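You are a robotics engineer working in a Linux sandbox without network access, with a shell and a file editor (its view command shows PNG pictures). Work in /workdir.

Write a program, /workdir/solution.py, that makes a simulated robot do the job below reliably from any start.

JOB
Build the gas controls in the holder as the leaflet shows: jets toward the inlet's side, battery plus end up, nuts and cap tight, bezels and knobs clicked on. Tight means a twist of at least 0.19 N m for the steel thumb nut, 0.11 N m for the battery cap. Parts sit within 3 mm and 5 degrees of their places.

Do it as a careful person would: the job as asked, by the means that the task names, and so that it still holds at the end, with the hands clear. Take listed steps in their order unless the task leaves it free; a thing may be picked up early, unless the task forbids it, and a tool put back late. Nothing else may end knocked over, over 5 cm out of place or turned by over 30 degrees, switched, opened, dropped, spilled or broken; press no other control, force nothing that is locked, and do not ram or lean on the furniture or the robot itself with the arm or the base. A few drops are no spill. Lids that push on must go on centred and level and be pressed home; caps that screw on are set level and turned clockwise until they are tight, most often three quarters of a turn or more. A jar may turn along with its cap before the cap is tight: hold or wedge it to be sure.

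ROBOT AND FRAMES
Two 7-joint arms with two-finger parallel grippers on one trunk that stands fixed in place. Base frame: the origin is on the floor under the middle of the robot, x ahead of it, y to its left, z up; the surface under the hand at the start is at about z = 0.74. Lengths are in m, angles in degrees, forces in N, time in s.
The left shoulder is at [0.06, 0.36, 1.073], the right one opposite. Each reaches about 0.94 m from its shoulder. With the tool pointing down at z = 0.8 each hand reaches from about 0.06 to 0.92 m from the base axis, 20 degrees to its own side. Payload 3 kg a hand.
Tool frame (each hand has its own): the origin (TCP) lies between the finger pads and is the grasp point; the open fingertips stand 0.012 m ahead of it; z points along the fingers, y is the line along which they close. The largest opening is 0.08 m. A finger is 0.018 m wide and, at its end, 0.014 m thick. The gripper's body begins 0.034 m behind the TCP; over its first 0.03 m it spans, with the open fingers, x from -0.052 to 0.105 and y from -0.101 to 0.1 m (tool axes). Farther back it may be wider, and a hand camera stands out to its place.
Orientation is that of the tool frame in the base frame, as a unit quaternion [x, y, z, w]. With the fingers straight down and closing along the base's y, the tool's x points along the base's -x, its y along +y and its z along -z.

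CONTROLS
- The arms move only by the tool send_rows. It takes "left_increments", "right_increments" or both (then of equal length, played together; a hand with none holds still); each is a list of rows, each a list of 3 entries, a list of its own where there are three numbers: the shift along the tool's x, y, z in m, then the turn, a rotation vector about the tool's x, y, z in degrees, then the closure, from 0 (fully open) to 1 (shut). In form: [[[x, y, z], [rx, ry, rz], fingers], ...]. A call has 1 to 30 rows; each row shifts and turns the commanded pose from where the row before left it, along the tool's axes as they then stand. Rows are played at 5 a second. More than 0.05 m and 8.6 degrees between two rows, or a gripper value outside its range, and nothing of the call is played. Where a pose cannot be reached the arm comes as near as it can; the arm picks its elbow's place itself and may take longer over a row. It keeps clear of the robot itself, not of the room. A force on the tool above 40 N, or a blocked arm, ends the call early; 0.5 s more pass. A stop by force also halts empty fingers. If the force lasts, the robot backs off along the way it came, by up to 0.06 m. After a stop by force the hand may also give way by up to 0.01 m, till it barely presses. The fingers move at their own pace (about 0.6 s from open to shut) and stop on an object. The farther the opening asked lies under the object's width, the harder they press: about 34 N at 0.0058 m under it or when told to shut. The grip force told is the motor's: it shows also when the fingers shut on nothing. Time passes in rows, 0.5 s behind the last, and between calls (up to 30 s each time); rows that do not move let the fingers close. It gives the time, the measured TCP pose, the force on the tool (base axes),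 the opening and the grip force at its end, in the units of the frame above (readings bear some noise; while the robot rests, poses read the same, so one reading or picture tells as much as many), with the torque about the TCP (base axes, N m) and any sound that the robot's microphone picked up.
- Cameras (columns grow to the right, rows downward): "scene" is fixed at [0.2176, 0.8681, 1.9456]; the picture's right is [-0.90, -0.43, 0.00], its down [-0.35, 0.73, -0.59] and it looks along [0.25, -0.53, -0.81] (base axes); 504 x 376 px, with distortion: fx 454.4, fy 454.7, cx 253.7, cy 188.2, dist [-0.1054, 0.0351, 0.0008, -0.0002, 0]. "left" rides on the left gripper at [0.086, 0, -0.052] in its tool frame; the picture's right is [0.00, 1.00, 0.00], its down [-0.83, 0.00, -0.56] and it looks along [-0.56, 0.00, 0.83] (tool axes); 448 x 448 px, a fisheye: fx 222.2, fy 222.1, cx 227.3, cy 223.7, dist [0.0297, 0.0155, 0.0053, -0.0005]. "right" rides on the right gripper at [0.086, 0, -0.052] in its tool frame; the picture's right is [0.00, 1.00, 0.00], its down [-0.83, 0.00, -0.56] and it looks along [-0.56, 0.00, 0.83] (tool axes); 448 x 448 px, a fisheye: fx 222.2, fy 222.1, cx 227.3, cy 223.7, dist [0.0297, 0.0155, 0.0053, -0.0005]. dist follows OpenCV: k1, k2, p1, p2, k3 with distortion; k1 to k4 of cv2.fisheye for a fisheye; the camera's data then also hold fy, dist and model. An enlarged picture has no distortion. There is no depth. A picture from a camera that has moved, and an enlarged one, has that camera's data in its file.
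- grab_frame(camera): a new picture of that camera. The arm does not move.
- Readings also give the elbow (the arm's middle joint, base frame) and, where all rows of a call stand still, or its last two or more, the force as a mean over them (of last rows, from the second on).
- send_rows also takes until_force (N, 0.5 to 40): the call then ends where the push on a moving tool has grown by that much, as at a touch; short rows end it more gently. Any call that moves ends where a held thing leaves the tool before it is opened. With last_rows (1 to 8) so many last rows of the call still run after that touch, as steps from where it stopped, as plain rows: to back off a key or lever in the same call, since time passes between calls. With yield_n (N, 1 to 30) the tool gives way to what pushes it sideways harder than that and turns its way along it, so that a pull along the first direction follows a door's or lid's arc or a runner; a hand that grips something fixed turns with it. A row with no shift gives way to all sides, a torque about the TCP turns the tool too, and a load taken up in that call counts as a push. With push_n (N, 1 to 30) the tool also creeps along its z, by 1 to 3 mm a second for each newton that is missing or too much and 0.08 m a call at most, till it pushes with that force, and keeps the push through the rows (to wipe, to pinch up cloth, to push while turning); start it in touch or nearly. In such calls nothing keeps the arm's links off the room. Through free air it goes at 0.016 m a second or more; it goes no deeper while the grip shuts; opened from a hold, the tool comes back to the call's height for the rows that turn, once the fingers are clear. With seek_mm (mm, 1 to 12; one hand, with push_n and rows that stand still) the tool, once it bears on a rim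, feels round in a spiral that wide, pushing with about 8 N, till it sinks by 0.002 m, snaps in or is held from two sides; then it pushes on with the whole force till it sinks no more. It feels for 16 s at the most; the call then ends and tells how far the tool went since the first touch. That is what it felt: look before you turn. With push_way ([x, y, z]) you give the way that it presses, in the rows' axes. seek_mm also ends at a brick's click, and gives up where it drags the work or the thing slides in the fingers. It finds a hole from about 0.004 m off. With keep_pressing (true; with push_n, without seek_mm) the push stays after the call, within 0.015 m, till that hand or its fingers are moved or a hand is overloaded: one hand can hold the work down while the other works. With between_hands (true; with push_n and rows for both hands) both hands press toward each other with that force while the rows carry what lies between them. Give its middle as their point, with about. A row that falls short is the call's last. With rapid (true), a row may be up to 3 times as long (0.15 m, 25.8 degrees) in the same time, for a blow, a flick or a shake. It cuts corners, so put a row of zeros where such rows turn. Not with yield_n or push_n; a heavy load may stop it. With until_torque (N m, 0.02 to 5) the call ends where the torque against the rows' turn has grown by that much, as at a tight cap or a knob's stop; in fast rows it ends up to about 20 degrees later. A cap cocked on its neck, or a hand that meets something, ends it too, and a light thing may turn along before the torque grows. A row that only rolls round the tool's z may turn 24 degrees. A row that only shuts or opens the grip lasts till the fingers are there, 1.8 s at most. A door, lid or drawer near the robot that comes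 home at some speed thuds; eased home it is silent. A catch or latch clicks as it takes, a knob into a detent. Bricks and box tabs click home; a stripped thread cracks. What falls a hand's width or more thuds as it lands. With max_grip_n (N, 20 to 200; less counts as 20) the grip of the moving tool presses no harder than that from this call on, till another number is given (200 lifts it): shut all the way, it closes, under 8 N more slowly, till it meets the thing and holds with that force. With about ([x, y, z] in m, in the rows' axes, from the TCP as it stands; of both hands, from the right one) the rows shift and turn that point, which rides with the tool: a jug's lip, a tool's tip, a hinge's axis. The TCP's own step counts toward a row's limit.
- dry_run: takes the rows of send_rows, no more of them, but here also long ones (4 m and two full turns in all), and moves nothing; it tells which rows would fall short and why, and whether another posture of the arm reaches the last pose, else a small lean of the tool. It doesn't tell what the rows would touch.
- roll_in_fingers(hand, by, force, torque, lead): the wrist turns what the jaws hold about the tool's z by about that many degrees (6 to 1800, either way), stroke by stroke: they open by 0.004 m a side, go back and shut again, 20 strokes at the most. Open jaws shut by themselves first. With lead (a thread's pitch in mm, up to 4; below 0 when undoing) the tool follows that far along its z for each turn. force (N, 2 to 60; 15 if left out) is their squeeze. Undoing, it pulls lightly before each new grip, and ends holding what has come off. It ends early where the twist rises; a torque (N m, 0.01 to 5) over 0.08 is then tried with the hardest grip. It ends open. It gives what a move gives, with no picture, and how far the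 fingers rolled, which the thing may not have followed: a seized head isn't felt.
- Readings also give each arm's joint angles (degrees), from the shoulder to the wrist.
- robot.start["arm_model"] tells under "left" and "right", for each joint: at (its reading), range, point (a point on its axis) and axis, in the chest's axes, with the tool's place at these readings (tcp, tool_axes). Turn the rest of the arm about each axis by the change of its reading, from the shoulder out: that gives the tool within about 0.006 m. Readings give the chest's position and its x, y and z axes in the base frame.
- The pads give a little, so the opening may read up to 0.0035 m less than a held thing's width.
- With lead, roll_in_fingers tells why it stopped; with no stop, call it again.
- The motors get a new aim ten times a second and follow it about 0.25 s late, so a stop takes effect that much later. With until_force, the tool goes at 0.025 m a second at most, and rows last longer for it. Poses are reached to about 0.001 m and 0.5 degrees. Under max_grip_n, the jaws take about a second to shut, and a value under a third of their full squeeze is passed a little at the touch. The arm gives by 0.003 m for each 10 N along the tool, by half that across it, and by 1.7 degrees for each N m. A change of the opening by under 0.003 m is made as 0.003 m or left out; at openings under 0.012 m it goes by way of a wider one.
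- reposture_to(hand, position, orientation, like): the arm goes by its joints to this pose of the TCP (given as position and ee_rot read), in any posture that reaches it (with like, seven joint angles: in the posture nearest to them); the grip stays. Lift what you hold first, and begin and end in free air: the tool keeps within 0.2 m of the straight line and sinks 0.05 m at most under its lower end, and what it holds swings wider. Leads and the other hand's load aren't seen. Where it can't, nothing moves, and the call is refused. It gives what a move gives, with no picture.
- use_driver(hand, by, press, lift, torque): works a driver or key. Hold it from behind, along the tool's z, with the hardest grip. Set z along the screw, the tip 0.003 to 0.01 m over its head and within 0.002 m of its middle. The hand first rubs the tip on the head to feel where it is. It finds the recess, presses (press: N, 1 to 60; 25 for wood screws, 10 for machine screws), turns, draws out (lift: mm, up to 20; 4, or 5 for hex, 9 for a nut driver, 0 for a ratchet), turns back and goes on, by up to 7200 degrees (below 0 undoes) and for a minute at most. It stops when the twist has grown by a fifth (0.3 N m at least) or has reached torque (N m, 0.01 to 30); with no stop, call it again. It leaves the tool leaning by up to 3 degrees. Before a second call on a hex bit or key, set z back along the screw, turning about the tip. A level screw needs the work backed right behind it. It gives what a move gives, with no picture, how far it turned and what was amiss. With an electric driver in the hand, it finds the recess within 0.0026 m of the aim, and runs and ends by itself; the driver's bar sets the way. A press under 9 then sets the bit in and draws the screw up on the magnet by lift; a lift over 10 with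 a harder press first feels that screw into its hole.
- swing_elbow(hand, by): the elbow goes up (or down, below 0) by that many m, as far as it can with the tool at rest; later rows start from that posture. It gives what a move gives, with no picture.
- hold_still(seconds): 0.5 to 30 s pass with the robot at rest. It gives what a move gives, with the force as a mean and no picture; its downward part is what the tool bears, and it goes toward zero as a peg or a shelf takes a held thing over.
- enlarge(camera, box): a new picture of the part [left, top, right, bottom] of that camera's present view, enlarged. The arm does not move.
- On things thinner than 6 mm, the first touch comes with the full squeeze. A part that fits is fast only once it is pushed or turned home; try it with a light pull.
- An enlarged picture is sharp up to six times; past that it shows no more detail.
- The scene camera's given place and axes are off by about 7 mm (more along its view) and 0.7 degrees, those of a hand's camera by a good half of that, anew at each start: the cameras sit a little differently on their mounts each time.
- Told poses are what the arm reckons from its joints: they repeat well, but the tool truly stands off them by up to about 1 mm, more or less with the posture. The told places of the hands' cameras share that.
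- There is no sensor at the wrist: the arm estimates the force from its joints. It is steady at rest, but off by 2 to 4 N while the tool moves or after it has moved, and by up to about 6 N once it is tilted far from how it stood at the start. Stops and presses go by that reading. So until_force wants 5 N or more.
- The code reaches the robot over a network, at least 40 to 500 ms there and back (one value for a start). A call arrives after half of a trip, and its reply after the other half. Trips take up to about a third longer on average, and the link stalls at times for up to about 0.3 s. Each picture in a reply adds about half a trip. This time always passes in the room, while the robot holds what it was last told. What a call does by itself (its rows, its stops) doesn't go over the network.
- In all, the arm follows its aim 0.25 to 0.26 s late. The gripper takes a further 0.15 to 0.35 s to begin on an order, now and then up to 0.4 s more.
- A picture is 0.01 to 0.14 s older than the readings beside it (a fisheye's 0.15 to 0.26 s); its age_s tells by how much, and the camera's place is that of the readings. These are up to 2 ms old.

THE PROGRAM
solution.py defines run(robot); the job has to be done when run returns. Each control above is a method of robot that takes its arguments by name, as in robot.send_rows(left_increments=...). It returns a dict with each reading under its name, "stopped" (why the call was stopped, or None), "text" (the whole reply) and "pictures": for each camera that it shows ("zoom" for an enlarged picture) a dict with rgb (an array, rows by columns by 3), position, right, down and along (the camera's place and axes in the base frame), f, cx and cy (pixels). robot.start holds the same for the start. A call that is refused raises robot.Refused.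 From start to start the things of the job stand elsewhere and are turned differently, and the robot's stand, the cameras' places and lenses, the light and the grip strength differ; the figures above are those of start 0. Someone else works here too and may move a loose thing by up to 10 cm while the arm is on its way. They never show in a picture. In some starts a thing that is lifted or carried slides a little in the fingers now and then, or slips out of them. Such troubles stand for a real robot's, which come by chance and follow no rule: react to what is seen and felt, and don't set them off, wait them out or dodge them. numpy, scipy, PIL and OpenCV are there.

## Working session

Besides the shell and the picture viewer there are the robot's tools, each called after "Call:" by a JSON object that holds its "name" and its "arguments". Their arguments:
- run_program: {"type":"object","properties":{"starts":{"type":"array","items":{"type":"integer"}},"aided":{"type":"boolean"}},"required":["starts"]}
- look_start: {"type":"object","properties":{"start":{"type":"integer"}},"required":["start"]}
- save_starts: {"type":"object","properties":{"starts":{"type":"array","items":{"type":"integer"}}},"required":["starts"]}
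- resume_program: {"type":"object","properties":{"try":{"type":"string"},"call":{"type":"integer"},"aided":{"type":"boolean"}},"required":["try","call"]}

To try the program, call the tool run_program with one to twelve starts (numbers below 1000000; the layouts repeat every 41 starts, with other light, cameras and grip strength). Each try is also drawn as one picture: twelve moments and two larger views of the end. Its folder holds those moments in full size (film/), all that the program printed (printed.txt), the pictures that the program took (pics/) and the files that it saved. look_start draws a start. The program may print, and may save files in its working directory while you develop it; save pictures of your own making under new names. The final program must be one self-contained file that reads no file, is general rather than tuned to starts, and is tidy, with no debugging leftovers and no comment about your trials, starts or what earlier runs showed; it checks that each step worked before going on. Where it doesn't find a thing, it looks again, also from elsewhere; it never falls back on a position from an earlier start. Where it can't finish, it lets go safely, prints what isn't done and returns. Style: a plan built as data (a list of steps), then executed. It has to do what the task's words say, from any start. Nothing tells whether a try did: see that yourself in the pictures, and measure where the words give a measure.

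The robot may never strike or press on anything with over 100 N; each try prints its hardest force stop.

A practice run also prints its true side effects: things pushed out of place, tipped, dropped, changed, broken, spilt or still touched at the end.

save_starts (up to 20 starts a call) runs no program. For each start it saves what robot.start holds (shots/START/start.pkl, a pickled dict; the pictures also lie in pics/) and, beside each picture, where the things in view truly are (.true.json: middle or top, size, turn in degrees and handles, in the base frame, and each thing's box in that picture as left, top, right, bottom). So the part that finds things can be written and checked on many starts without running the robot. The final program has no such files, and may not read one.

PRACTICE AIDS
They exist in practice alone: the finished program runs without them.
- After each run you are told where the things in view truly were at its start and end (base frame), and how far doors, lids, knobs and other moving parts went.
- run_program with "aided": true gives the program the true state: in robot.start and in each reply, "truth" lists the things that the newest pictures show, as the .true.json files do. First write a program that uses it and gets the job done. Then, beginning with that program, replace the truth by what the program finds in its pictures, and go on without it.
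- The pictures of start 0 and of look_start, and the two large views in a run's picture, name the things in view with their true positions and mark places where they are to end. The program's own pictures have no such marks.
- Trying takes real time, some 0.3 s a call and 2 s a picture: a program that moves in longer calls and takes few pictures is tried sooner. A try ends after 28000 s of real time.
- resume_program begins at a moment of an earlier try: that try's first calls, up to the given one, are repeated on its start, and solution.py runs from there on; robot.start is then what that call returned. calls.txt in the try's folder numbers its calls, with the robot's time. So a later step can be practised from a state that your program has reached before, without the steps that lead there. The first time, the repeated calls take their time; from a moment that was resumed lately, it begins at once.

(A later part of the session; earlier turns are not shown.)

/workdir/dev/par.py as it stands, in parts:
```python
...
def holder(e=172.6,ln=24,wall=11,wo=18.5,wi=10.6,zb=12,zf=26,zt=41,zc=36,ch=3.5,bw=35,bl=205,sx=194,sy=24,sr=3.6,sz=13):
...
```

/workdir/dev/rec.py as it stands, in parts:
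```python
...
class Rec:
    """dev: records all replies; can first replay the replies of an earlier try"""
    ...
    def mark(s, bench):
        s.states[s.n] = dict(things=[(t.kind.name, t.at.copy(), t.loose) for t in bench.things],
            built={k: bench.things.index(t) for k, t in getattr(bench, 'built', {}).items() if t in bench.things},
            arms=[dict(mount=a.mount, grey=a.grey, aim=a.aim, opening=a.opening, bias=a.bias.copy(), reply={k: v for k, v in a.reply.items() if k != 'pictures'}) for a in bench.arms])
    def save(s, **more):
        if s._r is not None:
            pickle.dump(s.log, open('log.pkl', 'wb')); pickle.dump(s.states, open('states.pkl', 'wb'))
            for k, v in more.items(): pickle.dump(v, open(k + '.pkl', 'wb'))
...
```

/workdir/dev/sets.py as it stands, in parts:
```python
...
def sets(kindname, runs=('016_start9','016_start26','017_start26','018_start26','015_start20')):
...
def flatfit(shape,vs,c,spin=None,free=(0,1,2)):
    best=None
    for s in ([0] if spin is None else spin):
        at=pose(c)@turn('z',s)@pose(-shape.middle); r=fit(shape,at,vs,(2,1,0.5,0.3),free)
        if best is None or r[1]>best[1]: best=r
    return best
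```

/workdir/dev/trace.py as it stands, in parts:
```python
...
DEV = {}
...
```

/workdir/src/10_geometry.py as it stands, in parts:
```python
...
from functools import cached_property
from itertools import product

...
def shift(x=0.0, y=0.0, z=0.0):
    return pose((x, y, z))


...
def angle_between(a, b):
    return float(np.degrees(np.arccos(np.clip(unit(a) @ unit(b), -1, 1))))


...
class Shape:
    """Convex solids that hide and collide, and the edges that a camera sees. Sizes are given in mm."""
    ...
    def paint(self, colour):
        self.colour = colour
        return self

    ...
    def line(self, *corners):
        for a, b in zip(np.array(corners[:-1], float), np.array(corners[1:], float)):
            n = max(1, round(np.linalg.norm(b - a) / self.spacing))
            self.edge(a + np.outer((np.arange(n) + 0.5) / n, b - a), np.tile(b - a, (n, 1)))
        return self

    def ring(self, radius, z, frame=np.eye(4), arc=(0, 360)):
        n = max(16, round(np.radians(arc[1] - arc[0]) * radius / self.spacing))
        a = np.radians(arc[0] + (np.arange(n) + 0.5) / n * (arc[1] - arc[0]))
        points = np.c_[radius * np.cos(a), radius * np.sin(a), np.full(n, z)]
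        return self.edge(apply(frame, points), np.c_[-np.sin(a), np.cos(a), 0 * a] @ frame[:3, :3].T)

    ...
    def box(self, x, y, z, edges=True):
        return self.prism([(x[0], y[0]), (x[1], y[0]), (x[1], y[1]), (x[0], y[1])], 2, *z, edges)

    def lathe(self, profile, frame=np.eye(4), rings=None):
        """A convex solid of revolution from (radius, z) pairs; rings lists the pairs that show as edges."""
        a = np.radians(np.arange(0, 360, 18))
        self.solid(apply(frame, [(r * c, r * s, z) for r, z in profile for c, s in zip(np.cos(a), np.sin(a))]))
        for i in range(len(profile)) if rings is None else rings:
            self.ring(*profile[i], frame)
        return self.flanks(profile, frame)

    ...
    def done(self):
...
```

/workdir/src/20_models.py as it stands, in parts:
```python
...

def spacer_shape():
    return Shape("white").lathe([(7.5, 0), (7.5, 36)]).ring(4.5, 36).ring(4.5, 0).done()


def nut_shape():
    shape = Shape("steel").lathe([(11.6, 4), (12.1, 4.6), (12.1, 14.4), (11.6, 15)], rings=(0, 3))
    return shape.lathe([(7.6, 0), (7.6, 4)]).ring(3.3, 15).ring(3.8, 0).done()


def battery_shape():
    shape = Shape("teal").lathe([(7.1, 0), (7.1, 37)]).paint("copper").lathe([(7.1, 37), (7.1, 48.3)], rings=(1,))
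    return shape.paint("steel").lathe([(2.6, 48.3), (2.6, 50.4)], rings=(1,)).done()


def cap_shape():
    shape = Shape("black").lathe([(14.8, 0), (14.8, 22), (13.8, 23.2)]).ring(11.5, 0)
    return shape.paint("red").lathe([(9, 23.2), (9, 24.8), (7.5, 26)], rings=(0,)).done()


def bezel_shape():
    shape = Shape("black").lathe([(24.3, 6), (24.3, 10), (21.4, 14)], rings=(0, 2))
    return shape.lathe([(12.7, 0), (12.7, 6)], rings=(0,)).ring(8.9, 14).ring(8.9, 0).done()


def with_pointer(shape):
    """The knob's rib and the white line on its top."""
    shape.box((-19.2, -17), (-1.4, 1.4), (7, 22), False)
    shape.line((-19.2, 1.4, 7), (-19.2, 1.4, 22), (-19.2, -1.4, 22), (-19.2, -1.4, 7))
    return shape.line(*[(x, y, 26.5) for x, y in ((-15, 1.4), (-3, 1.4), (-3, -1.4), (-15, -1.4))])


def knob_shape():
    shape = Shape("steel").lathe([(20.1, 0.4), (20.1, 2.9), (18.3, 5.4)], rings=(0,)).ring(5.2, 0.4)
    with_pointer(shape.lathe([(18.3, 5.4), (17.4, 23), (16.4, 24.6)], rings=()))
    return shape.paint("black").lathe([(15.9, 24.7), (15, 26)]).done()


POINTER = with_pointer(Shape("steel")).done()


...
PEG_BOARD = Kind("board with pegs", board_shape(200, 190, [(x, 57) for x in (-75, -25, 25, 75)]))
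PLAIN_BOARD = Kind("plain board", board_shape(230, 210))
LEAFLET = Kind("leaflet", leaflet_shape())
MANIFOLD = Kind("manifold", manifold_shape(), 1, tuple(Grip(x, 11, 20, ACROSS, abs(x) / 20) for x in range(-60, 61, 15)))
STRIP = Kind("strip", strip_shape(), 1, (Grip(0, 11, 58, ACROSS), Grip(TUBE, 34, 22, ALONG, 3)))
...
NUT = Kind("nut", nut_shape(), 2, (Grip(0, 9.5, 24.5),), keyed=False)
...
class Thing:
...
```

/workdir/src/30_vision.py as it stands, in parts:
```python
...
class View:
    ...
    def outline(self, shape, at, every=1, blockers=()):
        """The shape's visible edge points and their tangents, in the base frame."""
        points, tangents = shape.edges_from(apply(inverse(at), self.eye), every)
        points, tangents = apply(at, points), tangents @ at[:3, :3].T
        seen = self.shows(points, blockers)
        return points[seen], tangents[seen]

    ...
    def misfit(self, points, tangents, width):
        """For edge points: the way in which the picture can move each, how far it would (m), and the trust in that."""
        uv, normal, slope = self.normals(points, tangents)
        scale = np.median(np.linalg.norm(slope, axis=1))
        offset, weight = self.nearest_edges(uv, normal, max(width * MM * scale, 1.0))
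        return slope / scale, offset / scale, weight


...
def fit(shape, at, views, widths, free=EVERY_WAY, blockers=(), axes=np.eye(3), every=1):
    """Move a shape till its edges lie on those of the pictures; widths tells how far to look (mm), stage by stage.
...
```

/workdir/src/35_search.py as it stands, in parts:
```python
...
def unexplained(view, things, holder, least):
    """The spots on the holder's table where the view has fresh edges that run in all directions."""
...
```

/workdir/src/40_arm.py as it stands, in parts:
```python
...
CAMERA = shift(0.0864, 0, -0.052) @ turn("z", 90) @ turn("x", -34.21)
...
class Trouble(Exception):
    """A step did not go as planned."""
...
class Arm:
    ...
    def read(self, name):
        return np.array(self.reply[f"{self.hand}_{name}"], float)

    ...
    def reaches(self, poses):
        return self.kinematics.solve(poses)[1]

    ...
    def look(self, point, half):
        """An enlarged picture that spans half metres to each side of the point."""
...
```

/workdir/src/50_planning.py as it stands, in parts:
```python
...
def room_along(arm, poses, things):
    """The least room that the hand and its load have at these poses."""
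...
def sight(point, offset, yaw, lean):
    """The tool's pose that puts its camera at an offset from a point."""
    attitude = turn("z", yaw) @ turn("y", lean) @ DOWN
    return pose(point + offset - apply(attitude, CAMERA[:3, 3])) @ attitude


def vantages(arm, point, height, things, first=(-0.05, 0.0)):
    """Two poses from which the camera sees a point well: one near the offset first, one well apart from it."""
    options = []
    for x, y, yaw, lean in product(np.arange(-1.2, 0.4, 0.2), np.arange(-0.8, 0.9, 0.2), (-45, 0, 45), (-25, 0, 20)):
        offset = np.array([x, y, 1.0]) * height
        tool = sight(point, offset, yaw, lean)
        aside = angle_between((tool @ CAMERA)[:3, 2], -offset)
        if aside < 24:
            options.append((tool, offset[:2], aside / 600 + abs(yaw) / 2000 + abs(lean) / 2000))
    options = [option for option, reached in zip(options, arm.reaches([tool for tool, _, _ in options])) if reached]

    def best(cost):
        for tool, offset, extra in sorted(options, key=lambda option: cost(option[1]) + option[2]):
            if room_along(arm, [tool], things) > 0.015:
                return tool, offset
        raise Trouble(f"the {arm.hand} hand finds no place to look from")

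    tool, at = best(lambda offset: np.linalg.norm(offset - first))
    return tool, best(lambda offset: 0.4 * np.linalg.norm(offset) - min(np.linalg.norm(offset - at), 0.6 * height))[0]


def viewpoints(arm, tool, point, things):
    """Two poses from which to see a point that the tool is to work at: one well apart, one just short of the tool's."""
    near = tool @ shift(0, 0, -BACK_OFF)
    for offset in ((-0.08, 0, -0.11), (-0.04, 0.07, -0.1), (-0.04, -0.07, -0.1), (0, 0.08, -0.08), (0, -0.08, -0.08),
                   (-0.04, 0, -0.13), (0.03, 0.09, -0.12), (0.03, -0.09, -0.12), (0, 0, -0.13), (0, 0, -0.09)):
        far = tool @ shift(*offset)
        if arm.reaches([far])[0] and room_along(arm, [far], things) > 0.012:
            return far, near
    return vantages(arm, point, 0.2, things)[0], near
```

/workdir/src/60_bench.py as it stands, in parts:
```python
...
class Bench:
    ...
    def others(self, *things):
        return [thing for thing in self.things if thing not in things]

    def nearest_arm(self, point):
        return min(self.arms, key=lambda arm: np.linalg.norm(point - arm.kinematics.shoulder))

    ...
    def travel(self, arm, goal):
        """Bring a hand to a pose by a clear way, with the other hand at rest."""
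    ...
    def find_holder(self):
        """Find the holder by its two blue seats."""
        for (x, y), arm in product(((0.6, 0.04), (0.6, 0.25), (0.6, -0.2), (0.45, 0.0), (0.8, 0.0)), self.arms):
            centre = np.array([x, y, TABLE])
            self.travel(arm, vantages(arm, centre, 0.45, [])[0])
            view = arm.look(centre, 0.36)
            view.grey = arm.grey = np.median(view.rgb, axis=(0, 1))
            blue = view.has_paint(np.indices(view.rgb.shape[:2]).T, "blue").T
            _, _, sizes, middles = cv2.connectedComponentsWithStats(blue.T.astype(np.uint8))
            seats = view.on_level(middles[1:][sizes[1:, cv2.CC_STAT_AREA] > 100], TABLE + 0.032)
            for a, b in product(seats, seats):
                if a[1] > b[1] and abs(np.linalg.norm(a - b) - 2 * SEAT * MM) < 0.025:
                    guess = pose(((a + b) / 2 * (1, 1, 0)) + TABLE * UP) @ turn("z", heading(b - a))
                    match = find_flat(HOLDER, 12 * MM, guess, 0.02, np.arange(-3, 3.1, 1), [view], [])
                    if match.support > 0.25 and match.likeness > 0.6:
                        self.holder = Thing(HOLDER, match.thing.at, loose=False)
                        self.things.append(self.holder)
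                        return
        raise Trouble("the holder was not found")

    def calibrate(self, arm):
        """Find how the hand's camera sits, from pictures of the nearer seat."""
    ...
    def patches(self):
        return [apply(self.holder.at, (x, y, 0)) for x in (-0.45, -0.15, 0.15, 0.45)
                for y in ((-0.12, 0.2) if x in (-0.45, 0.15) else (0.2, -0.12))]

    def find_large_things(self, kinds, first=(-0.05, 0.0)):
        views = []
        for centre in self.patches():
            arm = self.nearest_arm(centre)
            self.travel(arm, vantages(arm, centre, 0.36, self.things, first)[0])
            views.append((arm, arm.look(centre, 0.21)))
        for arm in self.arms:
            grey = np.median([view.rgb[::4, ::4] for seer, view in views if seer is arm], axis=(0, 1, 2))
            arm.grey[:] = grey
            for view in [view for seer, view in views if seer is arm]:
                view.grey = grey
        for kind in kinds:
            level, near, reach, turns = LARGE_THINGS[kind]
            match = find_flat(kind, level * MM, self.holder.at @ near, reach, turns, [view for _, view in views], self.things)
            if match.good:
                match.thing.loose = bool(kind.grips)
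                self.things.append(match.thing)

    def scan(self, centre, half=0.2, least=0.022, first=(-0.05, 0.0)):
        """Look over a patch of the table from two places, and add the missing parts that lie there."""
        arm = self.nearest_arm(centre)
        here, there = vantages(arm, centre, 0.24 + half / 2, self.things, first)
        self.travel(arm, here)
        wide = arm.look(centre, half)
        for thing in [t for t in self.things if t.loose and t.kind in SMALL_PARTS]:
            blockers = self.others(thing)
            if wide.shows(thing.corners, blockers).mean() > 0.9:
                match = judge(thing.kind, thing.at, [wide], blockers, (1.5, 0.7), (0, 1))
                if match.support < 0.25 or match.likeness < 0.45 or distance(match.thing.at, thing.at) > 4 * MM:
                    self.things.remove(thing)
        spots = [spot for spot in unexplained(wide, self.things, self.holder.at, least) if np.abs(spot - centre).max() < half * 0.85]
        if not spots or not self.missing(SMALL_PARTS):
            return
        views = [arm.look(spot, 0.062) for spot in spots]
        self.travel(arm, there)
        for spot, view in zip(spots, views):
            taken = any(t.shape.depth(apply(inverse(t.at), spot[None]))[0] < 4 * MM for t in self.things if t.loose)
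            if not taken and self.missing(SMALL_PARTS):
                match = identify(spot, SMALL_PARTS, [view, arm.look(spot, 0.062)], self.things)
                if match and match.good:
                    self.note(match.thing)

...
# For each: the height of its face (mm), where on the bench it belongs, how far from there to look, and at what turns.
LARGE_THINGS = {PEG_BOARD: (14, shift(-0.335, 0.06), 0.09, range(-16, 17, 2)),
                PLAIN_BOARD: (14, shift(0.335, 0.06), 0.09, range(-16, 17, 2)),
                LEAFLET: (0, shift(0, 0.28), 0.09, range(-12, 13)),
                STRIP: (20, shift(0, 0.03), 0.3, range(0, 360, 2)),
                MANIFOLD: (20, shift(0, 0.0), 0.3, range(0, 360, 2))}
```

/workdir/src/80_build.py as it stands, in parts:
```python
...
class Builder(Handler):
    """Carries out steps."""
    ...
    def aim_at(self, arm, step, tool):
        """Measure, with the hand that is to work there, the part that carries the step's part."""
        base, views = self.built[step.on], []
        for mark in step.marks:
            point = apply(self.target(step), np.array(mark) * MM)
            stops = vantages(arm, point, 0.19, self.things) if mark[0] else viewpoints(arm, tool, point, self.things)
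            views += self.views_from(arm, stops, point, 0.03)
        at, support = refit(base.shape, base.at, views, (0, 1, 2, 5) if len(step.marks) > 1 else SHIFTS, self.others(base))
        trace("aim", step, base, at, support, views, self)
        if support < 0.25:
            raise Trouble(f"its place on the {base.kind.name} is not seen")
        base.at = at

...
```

View /workdir/v/a.png

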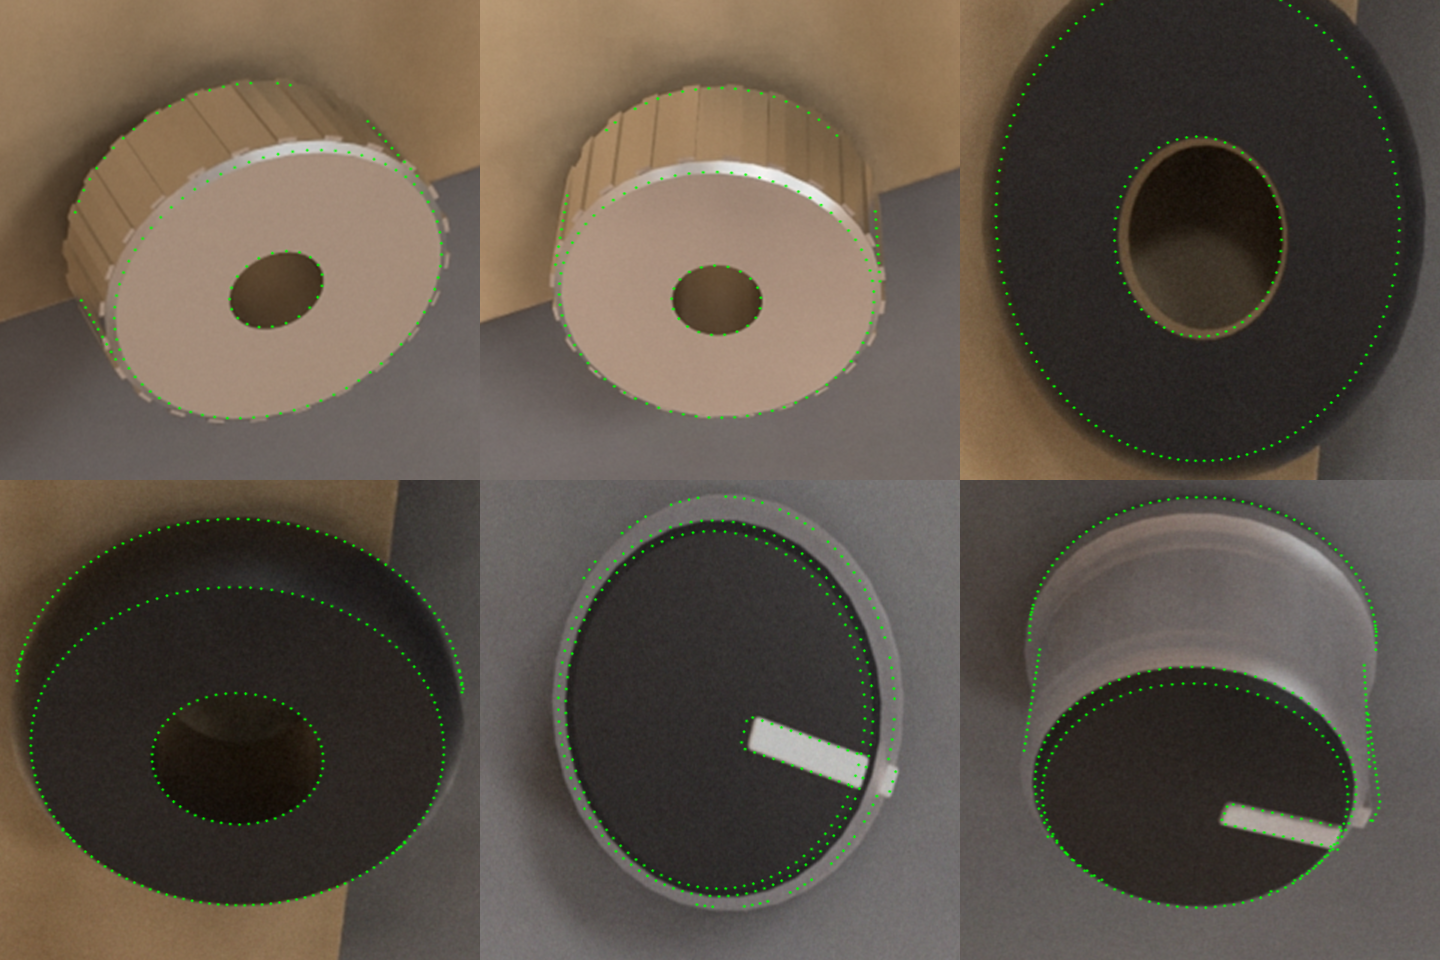

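View /workdir/v/b.png

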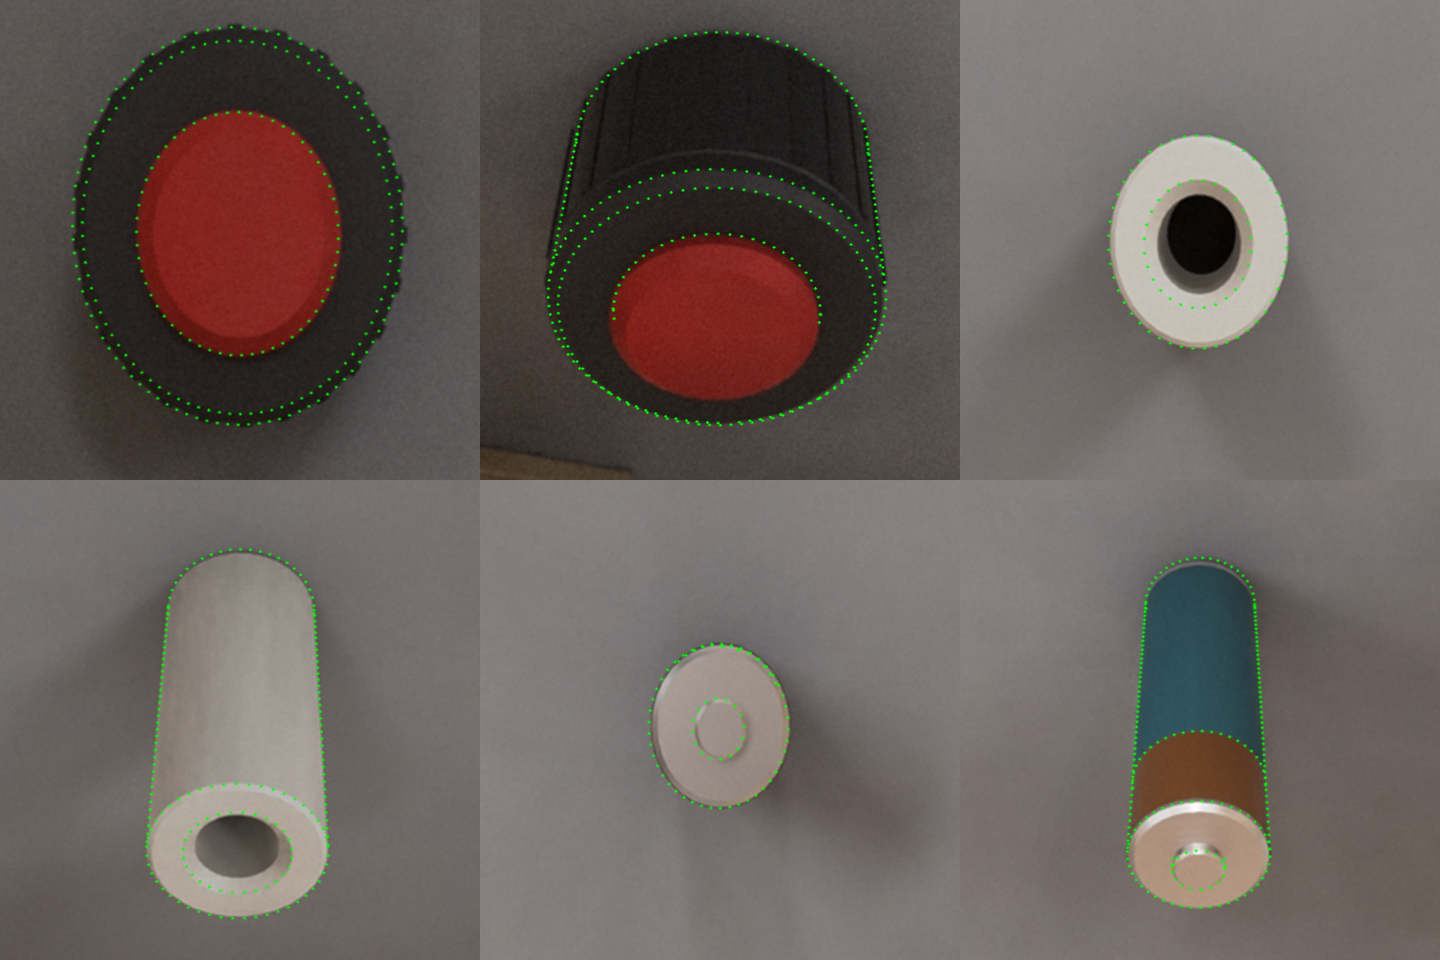

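```bash
cd /workdir && cat > dev/refine.py <<'E'
from dev.sets import *
def nut(r0,z0,r1,z1,r2,z2,r3,h,rh):
    s=Shape("steel").lathe([(r0,z0),(r1,z1),(r2,z2),(r3,h)],rings=(0,2,3)); return s.lathe([(7.6,0),(7.6,z0)]).ring(rh,h).ring(3.8,0).done()
def bezel(r0,z0,r1,z1,r2,h,rh):
    s=Shape("black").lathe([(r0,z0),(r1,z1),(r2,h)]); return s.lathe([(12.7,0),(12.7,z0)],rings=(0,)).ring(rh,h).ring(rh,0).done()
def spacer(r,h,c,rh,d):
    return Shape("white").lathe([(r-c,0),(r,c),(r,h-c),(r-c,h)],rings=(1,2)).ring(rh,h).ring(rh,0).done()
def knob(r0,z0,z1,r2,z2,r3,z3,r4,z4,r5,z5,xa,xb,w,zl,xr,wr,zr):
    s=Shape("steel").lathe([(r0,z0),(r0,z1),(r2,z2)],rings=(0,1)).ring(5.2,z0).lathe([(r2,z2),(r3,z3),(r4-0.1,z4-0.1)],rings=(1,))
    s.box((-xr,-17),(-wr,wr),(7,zr),False).line((-xr,wr,7),(-xr,wr,zr),(-xr,-wr,zr),(-xr,-wr,7))
    s.line(*[(x,y,zl) for x,y in((-xa,w),(-xb,w),(-xb,-w),(-xa,-w))])
    return s.paint("black").lathe([(r4,z4),(r5,z5)]).done()
def cap(r,z0,z1,r2,z2,rr,zr,r3,z3):
    s=Shape("black").lathe([(r,z0),(r,z1),(r2,z2)],rings=(0,1)).ring(11.5,0); return s.paint("red").lathe([(rr,z2),(rr,zr),(r3,z3)],rings=(0,1)).done()
def battery(r,z0,zc,zt,rp,h):
    s=Shape("teal").lathe([(r,z0),(r,zc)]).paint("copper").lathe([(r,zc),(r,zt)],rings=(1,)); return s.paint("steel").lathe([(rp,zt),(rp,h)],rings=(1,)).done()
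M={'nut':(nut,[11.6,4,12.2,4.6,12.2,14.3,11.4,15,3.3],[7]),'bezel':(bezel,[24.2,5.5,24.2,10,21.4,14,8.9],[5]),'spacer':(spacer,[7.4,36,0.3,3.6,0],[1,4]),
 'knob':(knob,[20.1,0.4,2.9,18.3,5.4,17.5,23,15.9,24.7,15,26,15,3.3,1.4,26.8,19.2,1.4,23],[10]),'cap':(cap,[14.8,0,22,13.8,23.2,9,24.8,7.5,26],[8]),'battery':(battery,[7.1,0.3,37,48.3,2.6,50.4],[5])}
name=sys.argv[1]; f,p,fixed=M[name]; p=np.array(p,float); S=sets(name); S=S[::max(1,len(S)//6)]
free=(0,1,2,5) if name=='knob' else (0,1,2)
sh=f(*p); P=[flatfit(sh,vs,c,range(0,360,15) if name=='knob' else None,free)[0] for _,_,vs,c in S]
def score(p,refit_=False):
    sh=f(*p); tot=0; n=0
    for i,(_,_,vs,c) in enumerate(S):
        if refit_: P[i]=fit(sh,P[i],vs,(0.5,0.3,0.2),free)[0]
        for v in vs:
            pts,t=v.outline(sh,P[i]); w=v.misfit(pts,t,0.2)[2]; tot+=w.sum(); n+=len(w)
    return tot/n
best=score(p,True); print(best)
for step in (0.6,0.3,0.3,0.15,0.15,0.1):
    for k in range(len(p)):
        if k in fixed: continue
        for d in (step,-step):
            q=p.copy(); q[k]+=d
            try: s=score(q)
            except Exception: continue
            if s>best+0.0005: best,p=s,q; break
    best=score(p,True)
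print(name,best,dict(zip(f.__code__.co_varnames,p.round(2).tolist())),[round(a[2,3],4) for a in P])
sh=f(*p); print('free tilt',[round(Thing(NUT,fit(sh,P[i],S[i][2],(1,0.5,0.3,0.25))[0]).tilt,1) for i in range(len(S))])
E
(for k in nut bezel spacer; do ./py dev/refine.py $k; done) > /tmp/a.txt 2>&1 & (for k in knob cap battery; do ./py dev/refine.py $k; done) > /tmp/b.txt 2>&1; wait; cat /tmp/a.txt /tmp/b.txt | sed 's/np.float64//g'
```

```text
0.5535147564380305
nut 0.6087426154238724 {'r0': 11.0, 'z0': 4.0, 'r1': 12.05, 'z1': 4.6, 'r2': 12.05, 'z2': 14.15, 'r3': 11.6, 'h': 15.0, 'rh': 3.3} [(0.7522), (0.7398), (0.7528), (0.7413), (0.7407), (0.7546)]
free tilt [1.2, 0.9, 0.5, 0.3, 0.5, 0.2]
0.3882009253490626
bezel 0.4319067595991523 {'r0': 23.95, 'z0': 5.25, 'r1': 24.2, 'z1': 8.5, 'r2': 21.4, 'h': 14.0, 'rh': 8.9} [(0.74), (0.7399), (0.7547), (0.754), (0.7539)]
free tilt [0.2, 0.8, 0.3, 0.7, 0.2]
0.717226855354434
spacer 0.7590384730636097 {'r': 7.45, 'h': 36.0, 'c': 0.3, 'rh': 3.45, 'd': 0.0} [(0.7403), (0.7399), (0.7399), (0.7392), (0.7396), (0.74), (0.7402)]
free tilt [0.2, 0.1, 0.3, 0.1, 0.3, 0.2, 0.3]
0.4370765500028239
knob 0.4691771224758586 {'r0': 20.1, 'z0': 1.15, 'z1': 3.8, 'r2': 18.3, 'z2': 5.4, 'r3': 17.5, 'z3': 22.25, 'r4': 15.9, 'z4': 25.0, 'r5': 15.0, 'z5': 26.0, 'xa': 14.7, 'xb': 3.0, 'w': 1.45, 'zl': 26.8, 'xr': 18.6, 'wr': 0.8, 'zr': 23.0} [(0.7529), (0.7407), (0.7402), (0.7413), (0.7409), (0.7407)]
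free tilt [0.5, 1.0, 1.1, 0.2, 0.2, 0.6]
0.6324746375591975
cap 0.6519654193922543 {'r': 14.8, 'z0': 0.3, 'z1': 22.15, 'r2': 13.3, 'z2': 23.65, 'rr': 9.0, 'zr': 24.65, 'r3': 7.5, 'z3': 26.0} [(0.74)]
free tilt [0.5]
0.7222658945398498
battery 0.7534907568343248 {'r': 7.1, 'z0': 1.9, 'zc': 37.0, 'zt': 48.3, 'rp': 2.6, 'h': 50.4} [(0.7399), (0.7403), (0.7403), (0.7402), (0.7399)]
free tilt [0.3, 0.5, 0.1, 0.0, 0.3]
```

```bash
cd /workdir && python3 - <<'E'
import re
s=open('src/20_models.py').read()
a=s.index('def spacer_shape'); b=s.index('POINTER = ')
s=s[:a]+'''def spacer_shape():
    return Shape("white").lathe([(7.1, 0), (7.45, 0.3), (7.45, 35.7), (7.1, 36)], rings=(1, 2)).ring(3.45, 36).ring(3.45, 0).done()


def nut_shape():
    shape = Shape("steel").lathe([(11.2, 4), (12.1, 4.6), (12.1, 14.15), (11.6, 15)], rings=(1, 2, 3))
    return shape.lathe([(7.6, 0), (7.6, 4)]).ring(3.3, 15).ring(3.8, 0).done()


def battery_shape():
    shape = Shape("teal").lathe([(6.6, 0), (7.1, 1.5), (7.1, 37)], rings=(1, 2))
    shape.paint("copper").lathe([(7.1, 37), (7.1, 48.3)], rings=(1,))
    return shape.paint("steel").lathe([(2.6, 48.3), (2.6, 50.4)], rings=(1,)).done()


def cap_shape():
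    shape = Shape("black").lathe([(14.8, 0.2), (14.8, 22.15), (13.3, 23.65)], rings=(0, 1)).ring(11.5, 0.2)
    return shape.paint("red").lathe([(9, 23.65), (9, 24.65), (7.5, 26)], rings=(0, 1)).done()


def bezel_shape():
    shape = Shape("black").lathe([(23.95, 5.1), (24.2, 8.5), (21.4, 14)])
    return shape.lathe([(12.7, 0), (12.7, 5.1)], rings=(0,)).ring(8.9, 14).ring(8.9, 0).done()


def with_pointer(shape):
    """The knob's rib and the white line on its top."""
    shape.box((-18.8, -17), (-1.1, 1.1), (7, 23.6), False)
    shape.line((-18.8, 1.1, 7), (-18.8, 1.1, 23.6), (-18.8, -1.1, 23.6), (-18.8, -1.1, 7))
    return shape.line(*[(x, y, 27.3) for x, y in ((-14.7, 1.45), (-3, 1.45), (-3, -1.45), (-14.7, -1.45))])


def knob_shape():
    shape = Shape("steel").lathe([(19, 0), (20.1, 1.6), (20.1, 4.3), (18.3, 6)], rings=(1, 2)).ring(5.2, 0)
    with_pointer(shape.lathe([(18.3, 6), (17.5, 22.9), (15.9, 25.5)], rings=(1,)))
    return shape.paint("black").lathe([(15.9, 25.6), (15, 26.6)]).done()


'''+s[b:]
open('src/20_models.py','w').write(s)

s=open('src/50_planning.py').read()
a=s.index('def vantages'); b=s.index('def viewpoints')
s=s[:a]+'''def vantages(arm, point, height, things, first=(-0.05, 0.0)):
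    """Poses from which the camera sees a point well: one near the offset first, then each well apart from the others."""
    options = []
    for x, y, yaw, lean in product(np.arange(-1.2, 0.4, 0.2), np.arange(-0.8, 0.9, 0.2), (-45, 0, 45), (-25, 0, 20)):
        offset = np.array([x, y, 1.0]) * height
        tool = sight(point, offset, yaw, lean)
        aside = angle_between((tool @ CAMERA)[:3, 2], -offset)
        if aside < 24:
            options.append((tool, offset[:2], aside / 600 + abs(yaw) / 2000 + abs(lean) / 2000))
    options = [option for option, reached in zip(options, arm.reaches([tool for tool, _, _ in options])) if reached]
    used = []

    def cost(option):
        _, offset, extra = option
        if not used:
            return extra + np.linalg.norm(offset - first)
        return extra + 0.4 * np.linalg.norm(offset) - min(np.linalg.norm(offset - used, axis=1).min(), 0.6 * height)

    while True:
        best = next((option for option in sorted(options, key=cost) if room_along(arm, option[:1], things) > 0.015), None)
        if not best:
            raise Trouble(f"the {arm.hand} hand finds no place to look from")
        used.append(best[1])
        yield best[0]


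'''+s[b:].replace("vantages(arm, point, 0.2, things)[0]","next(vantages(arm, point, 0.2, things))")
open('src/50_planning.py','w').write(s)
s=open('src/60_bench.py').read()
s=s.replace("vantages(arm, centre, 0.45, [])[0]","next(vantages(arm, centre, 0.45, []))").replace("vantages(arm, centre, 0.36, self.things, first)[0]","next(vantages(arm, centre, 0.36, self.things, first))")
s=s.replace("here, there = vantages(arm, centre, 0.24 + half / 2, self.things, first)","here, there = islice(vantages(arm, centre, 0.24 + half / 2, self.things, first), 2)")
a=s.index('LARGE_THINGS = {')
s=s[:a]+'''LARGE_THINGS = {STRIP: (20, shift(0, 0.03), 0.3, range(0, 360, 2)),
                MANIFOLD: (20, shift(0, 0.0), 0.3, range(0, 360, 2)),
                PEG_BOARD: (14, shift(-0.335, 0.06), 0.12, range(-16, 17, 2)),
                PLAIN_BOARD: (14, shift(0.335, 0.06), 0.12, range(-16, 17, 2)),
                LEAFLET: (0, shift(0, 0.28), 0.12, range(-12, 13))}
'''
open('src/60_bench.py','w').write(s)
s=open('src/10_geometry.py').read()
s=s.replace("from itertools import product","from itertools import islice, product"); open('src/10_geometry.py','w').write(s)
s=open('src/80_build.py').read()
s=s.replace("stops = vantages(arm, point, 0.19, self.things) if","stops = islice(vantages(arm, point, 0.19, self.things), 2) if"); open('src/80_build.py','w').write(s)
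E
cat > dev/collect.py <<'E'

def run(robot):
    robot = Rec(robot); b = Builder(robot); DEV['rec'] = robot; data = []
    out = sys.stdout; sys.stdout = open('full.txt', 'w', buffering=1)
    try:
        b.find_holder()
        for arm in b.arms: b.calibrate(arm)
        n0 = robot.n; b.find_large_things(list(LARGE_THINGS)); large = (n0, robot.n); robot.mark(b)
        for centre in b.patches():
            arm = b.nearest_arm(centre); stops = vantages(arm, centre, 0.34, b.things)
            b.travel(arm, next(stops)); wide = arm.look(centre, 0.2); nw = robot.n
            spots = [(s, []) for s in unexplained(wide, b.things, b.holder.at, 0.014) if np.abs(s - centre).max() < 0.17][:8]
            for k in range(3 * bool(spots)):
                if k: b.travel(arm, next(stops))
                for s, ns in spots: arm.look(s, 0.062); ns.append(robot.n)
            data.append((centre, nw, spots))
    except Exception: traceback.print_exc(file=sys.stdout); traceback.print_exc(limit=-2, file=out)
    sys.stdout = out; robot.save(scan=(large, data))
E
./build dev/rec.py dev/trace.py dev/collect.py
```

```text
1858 solution.py
```

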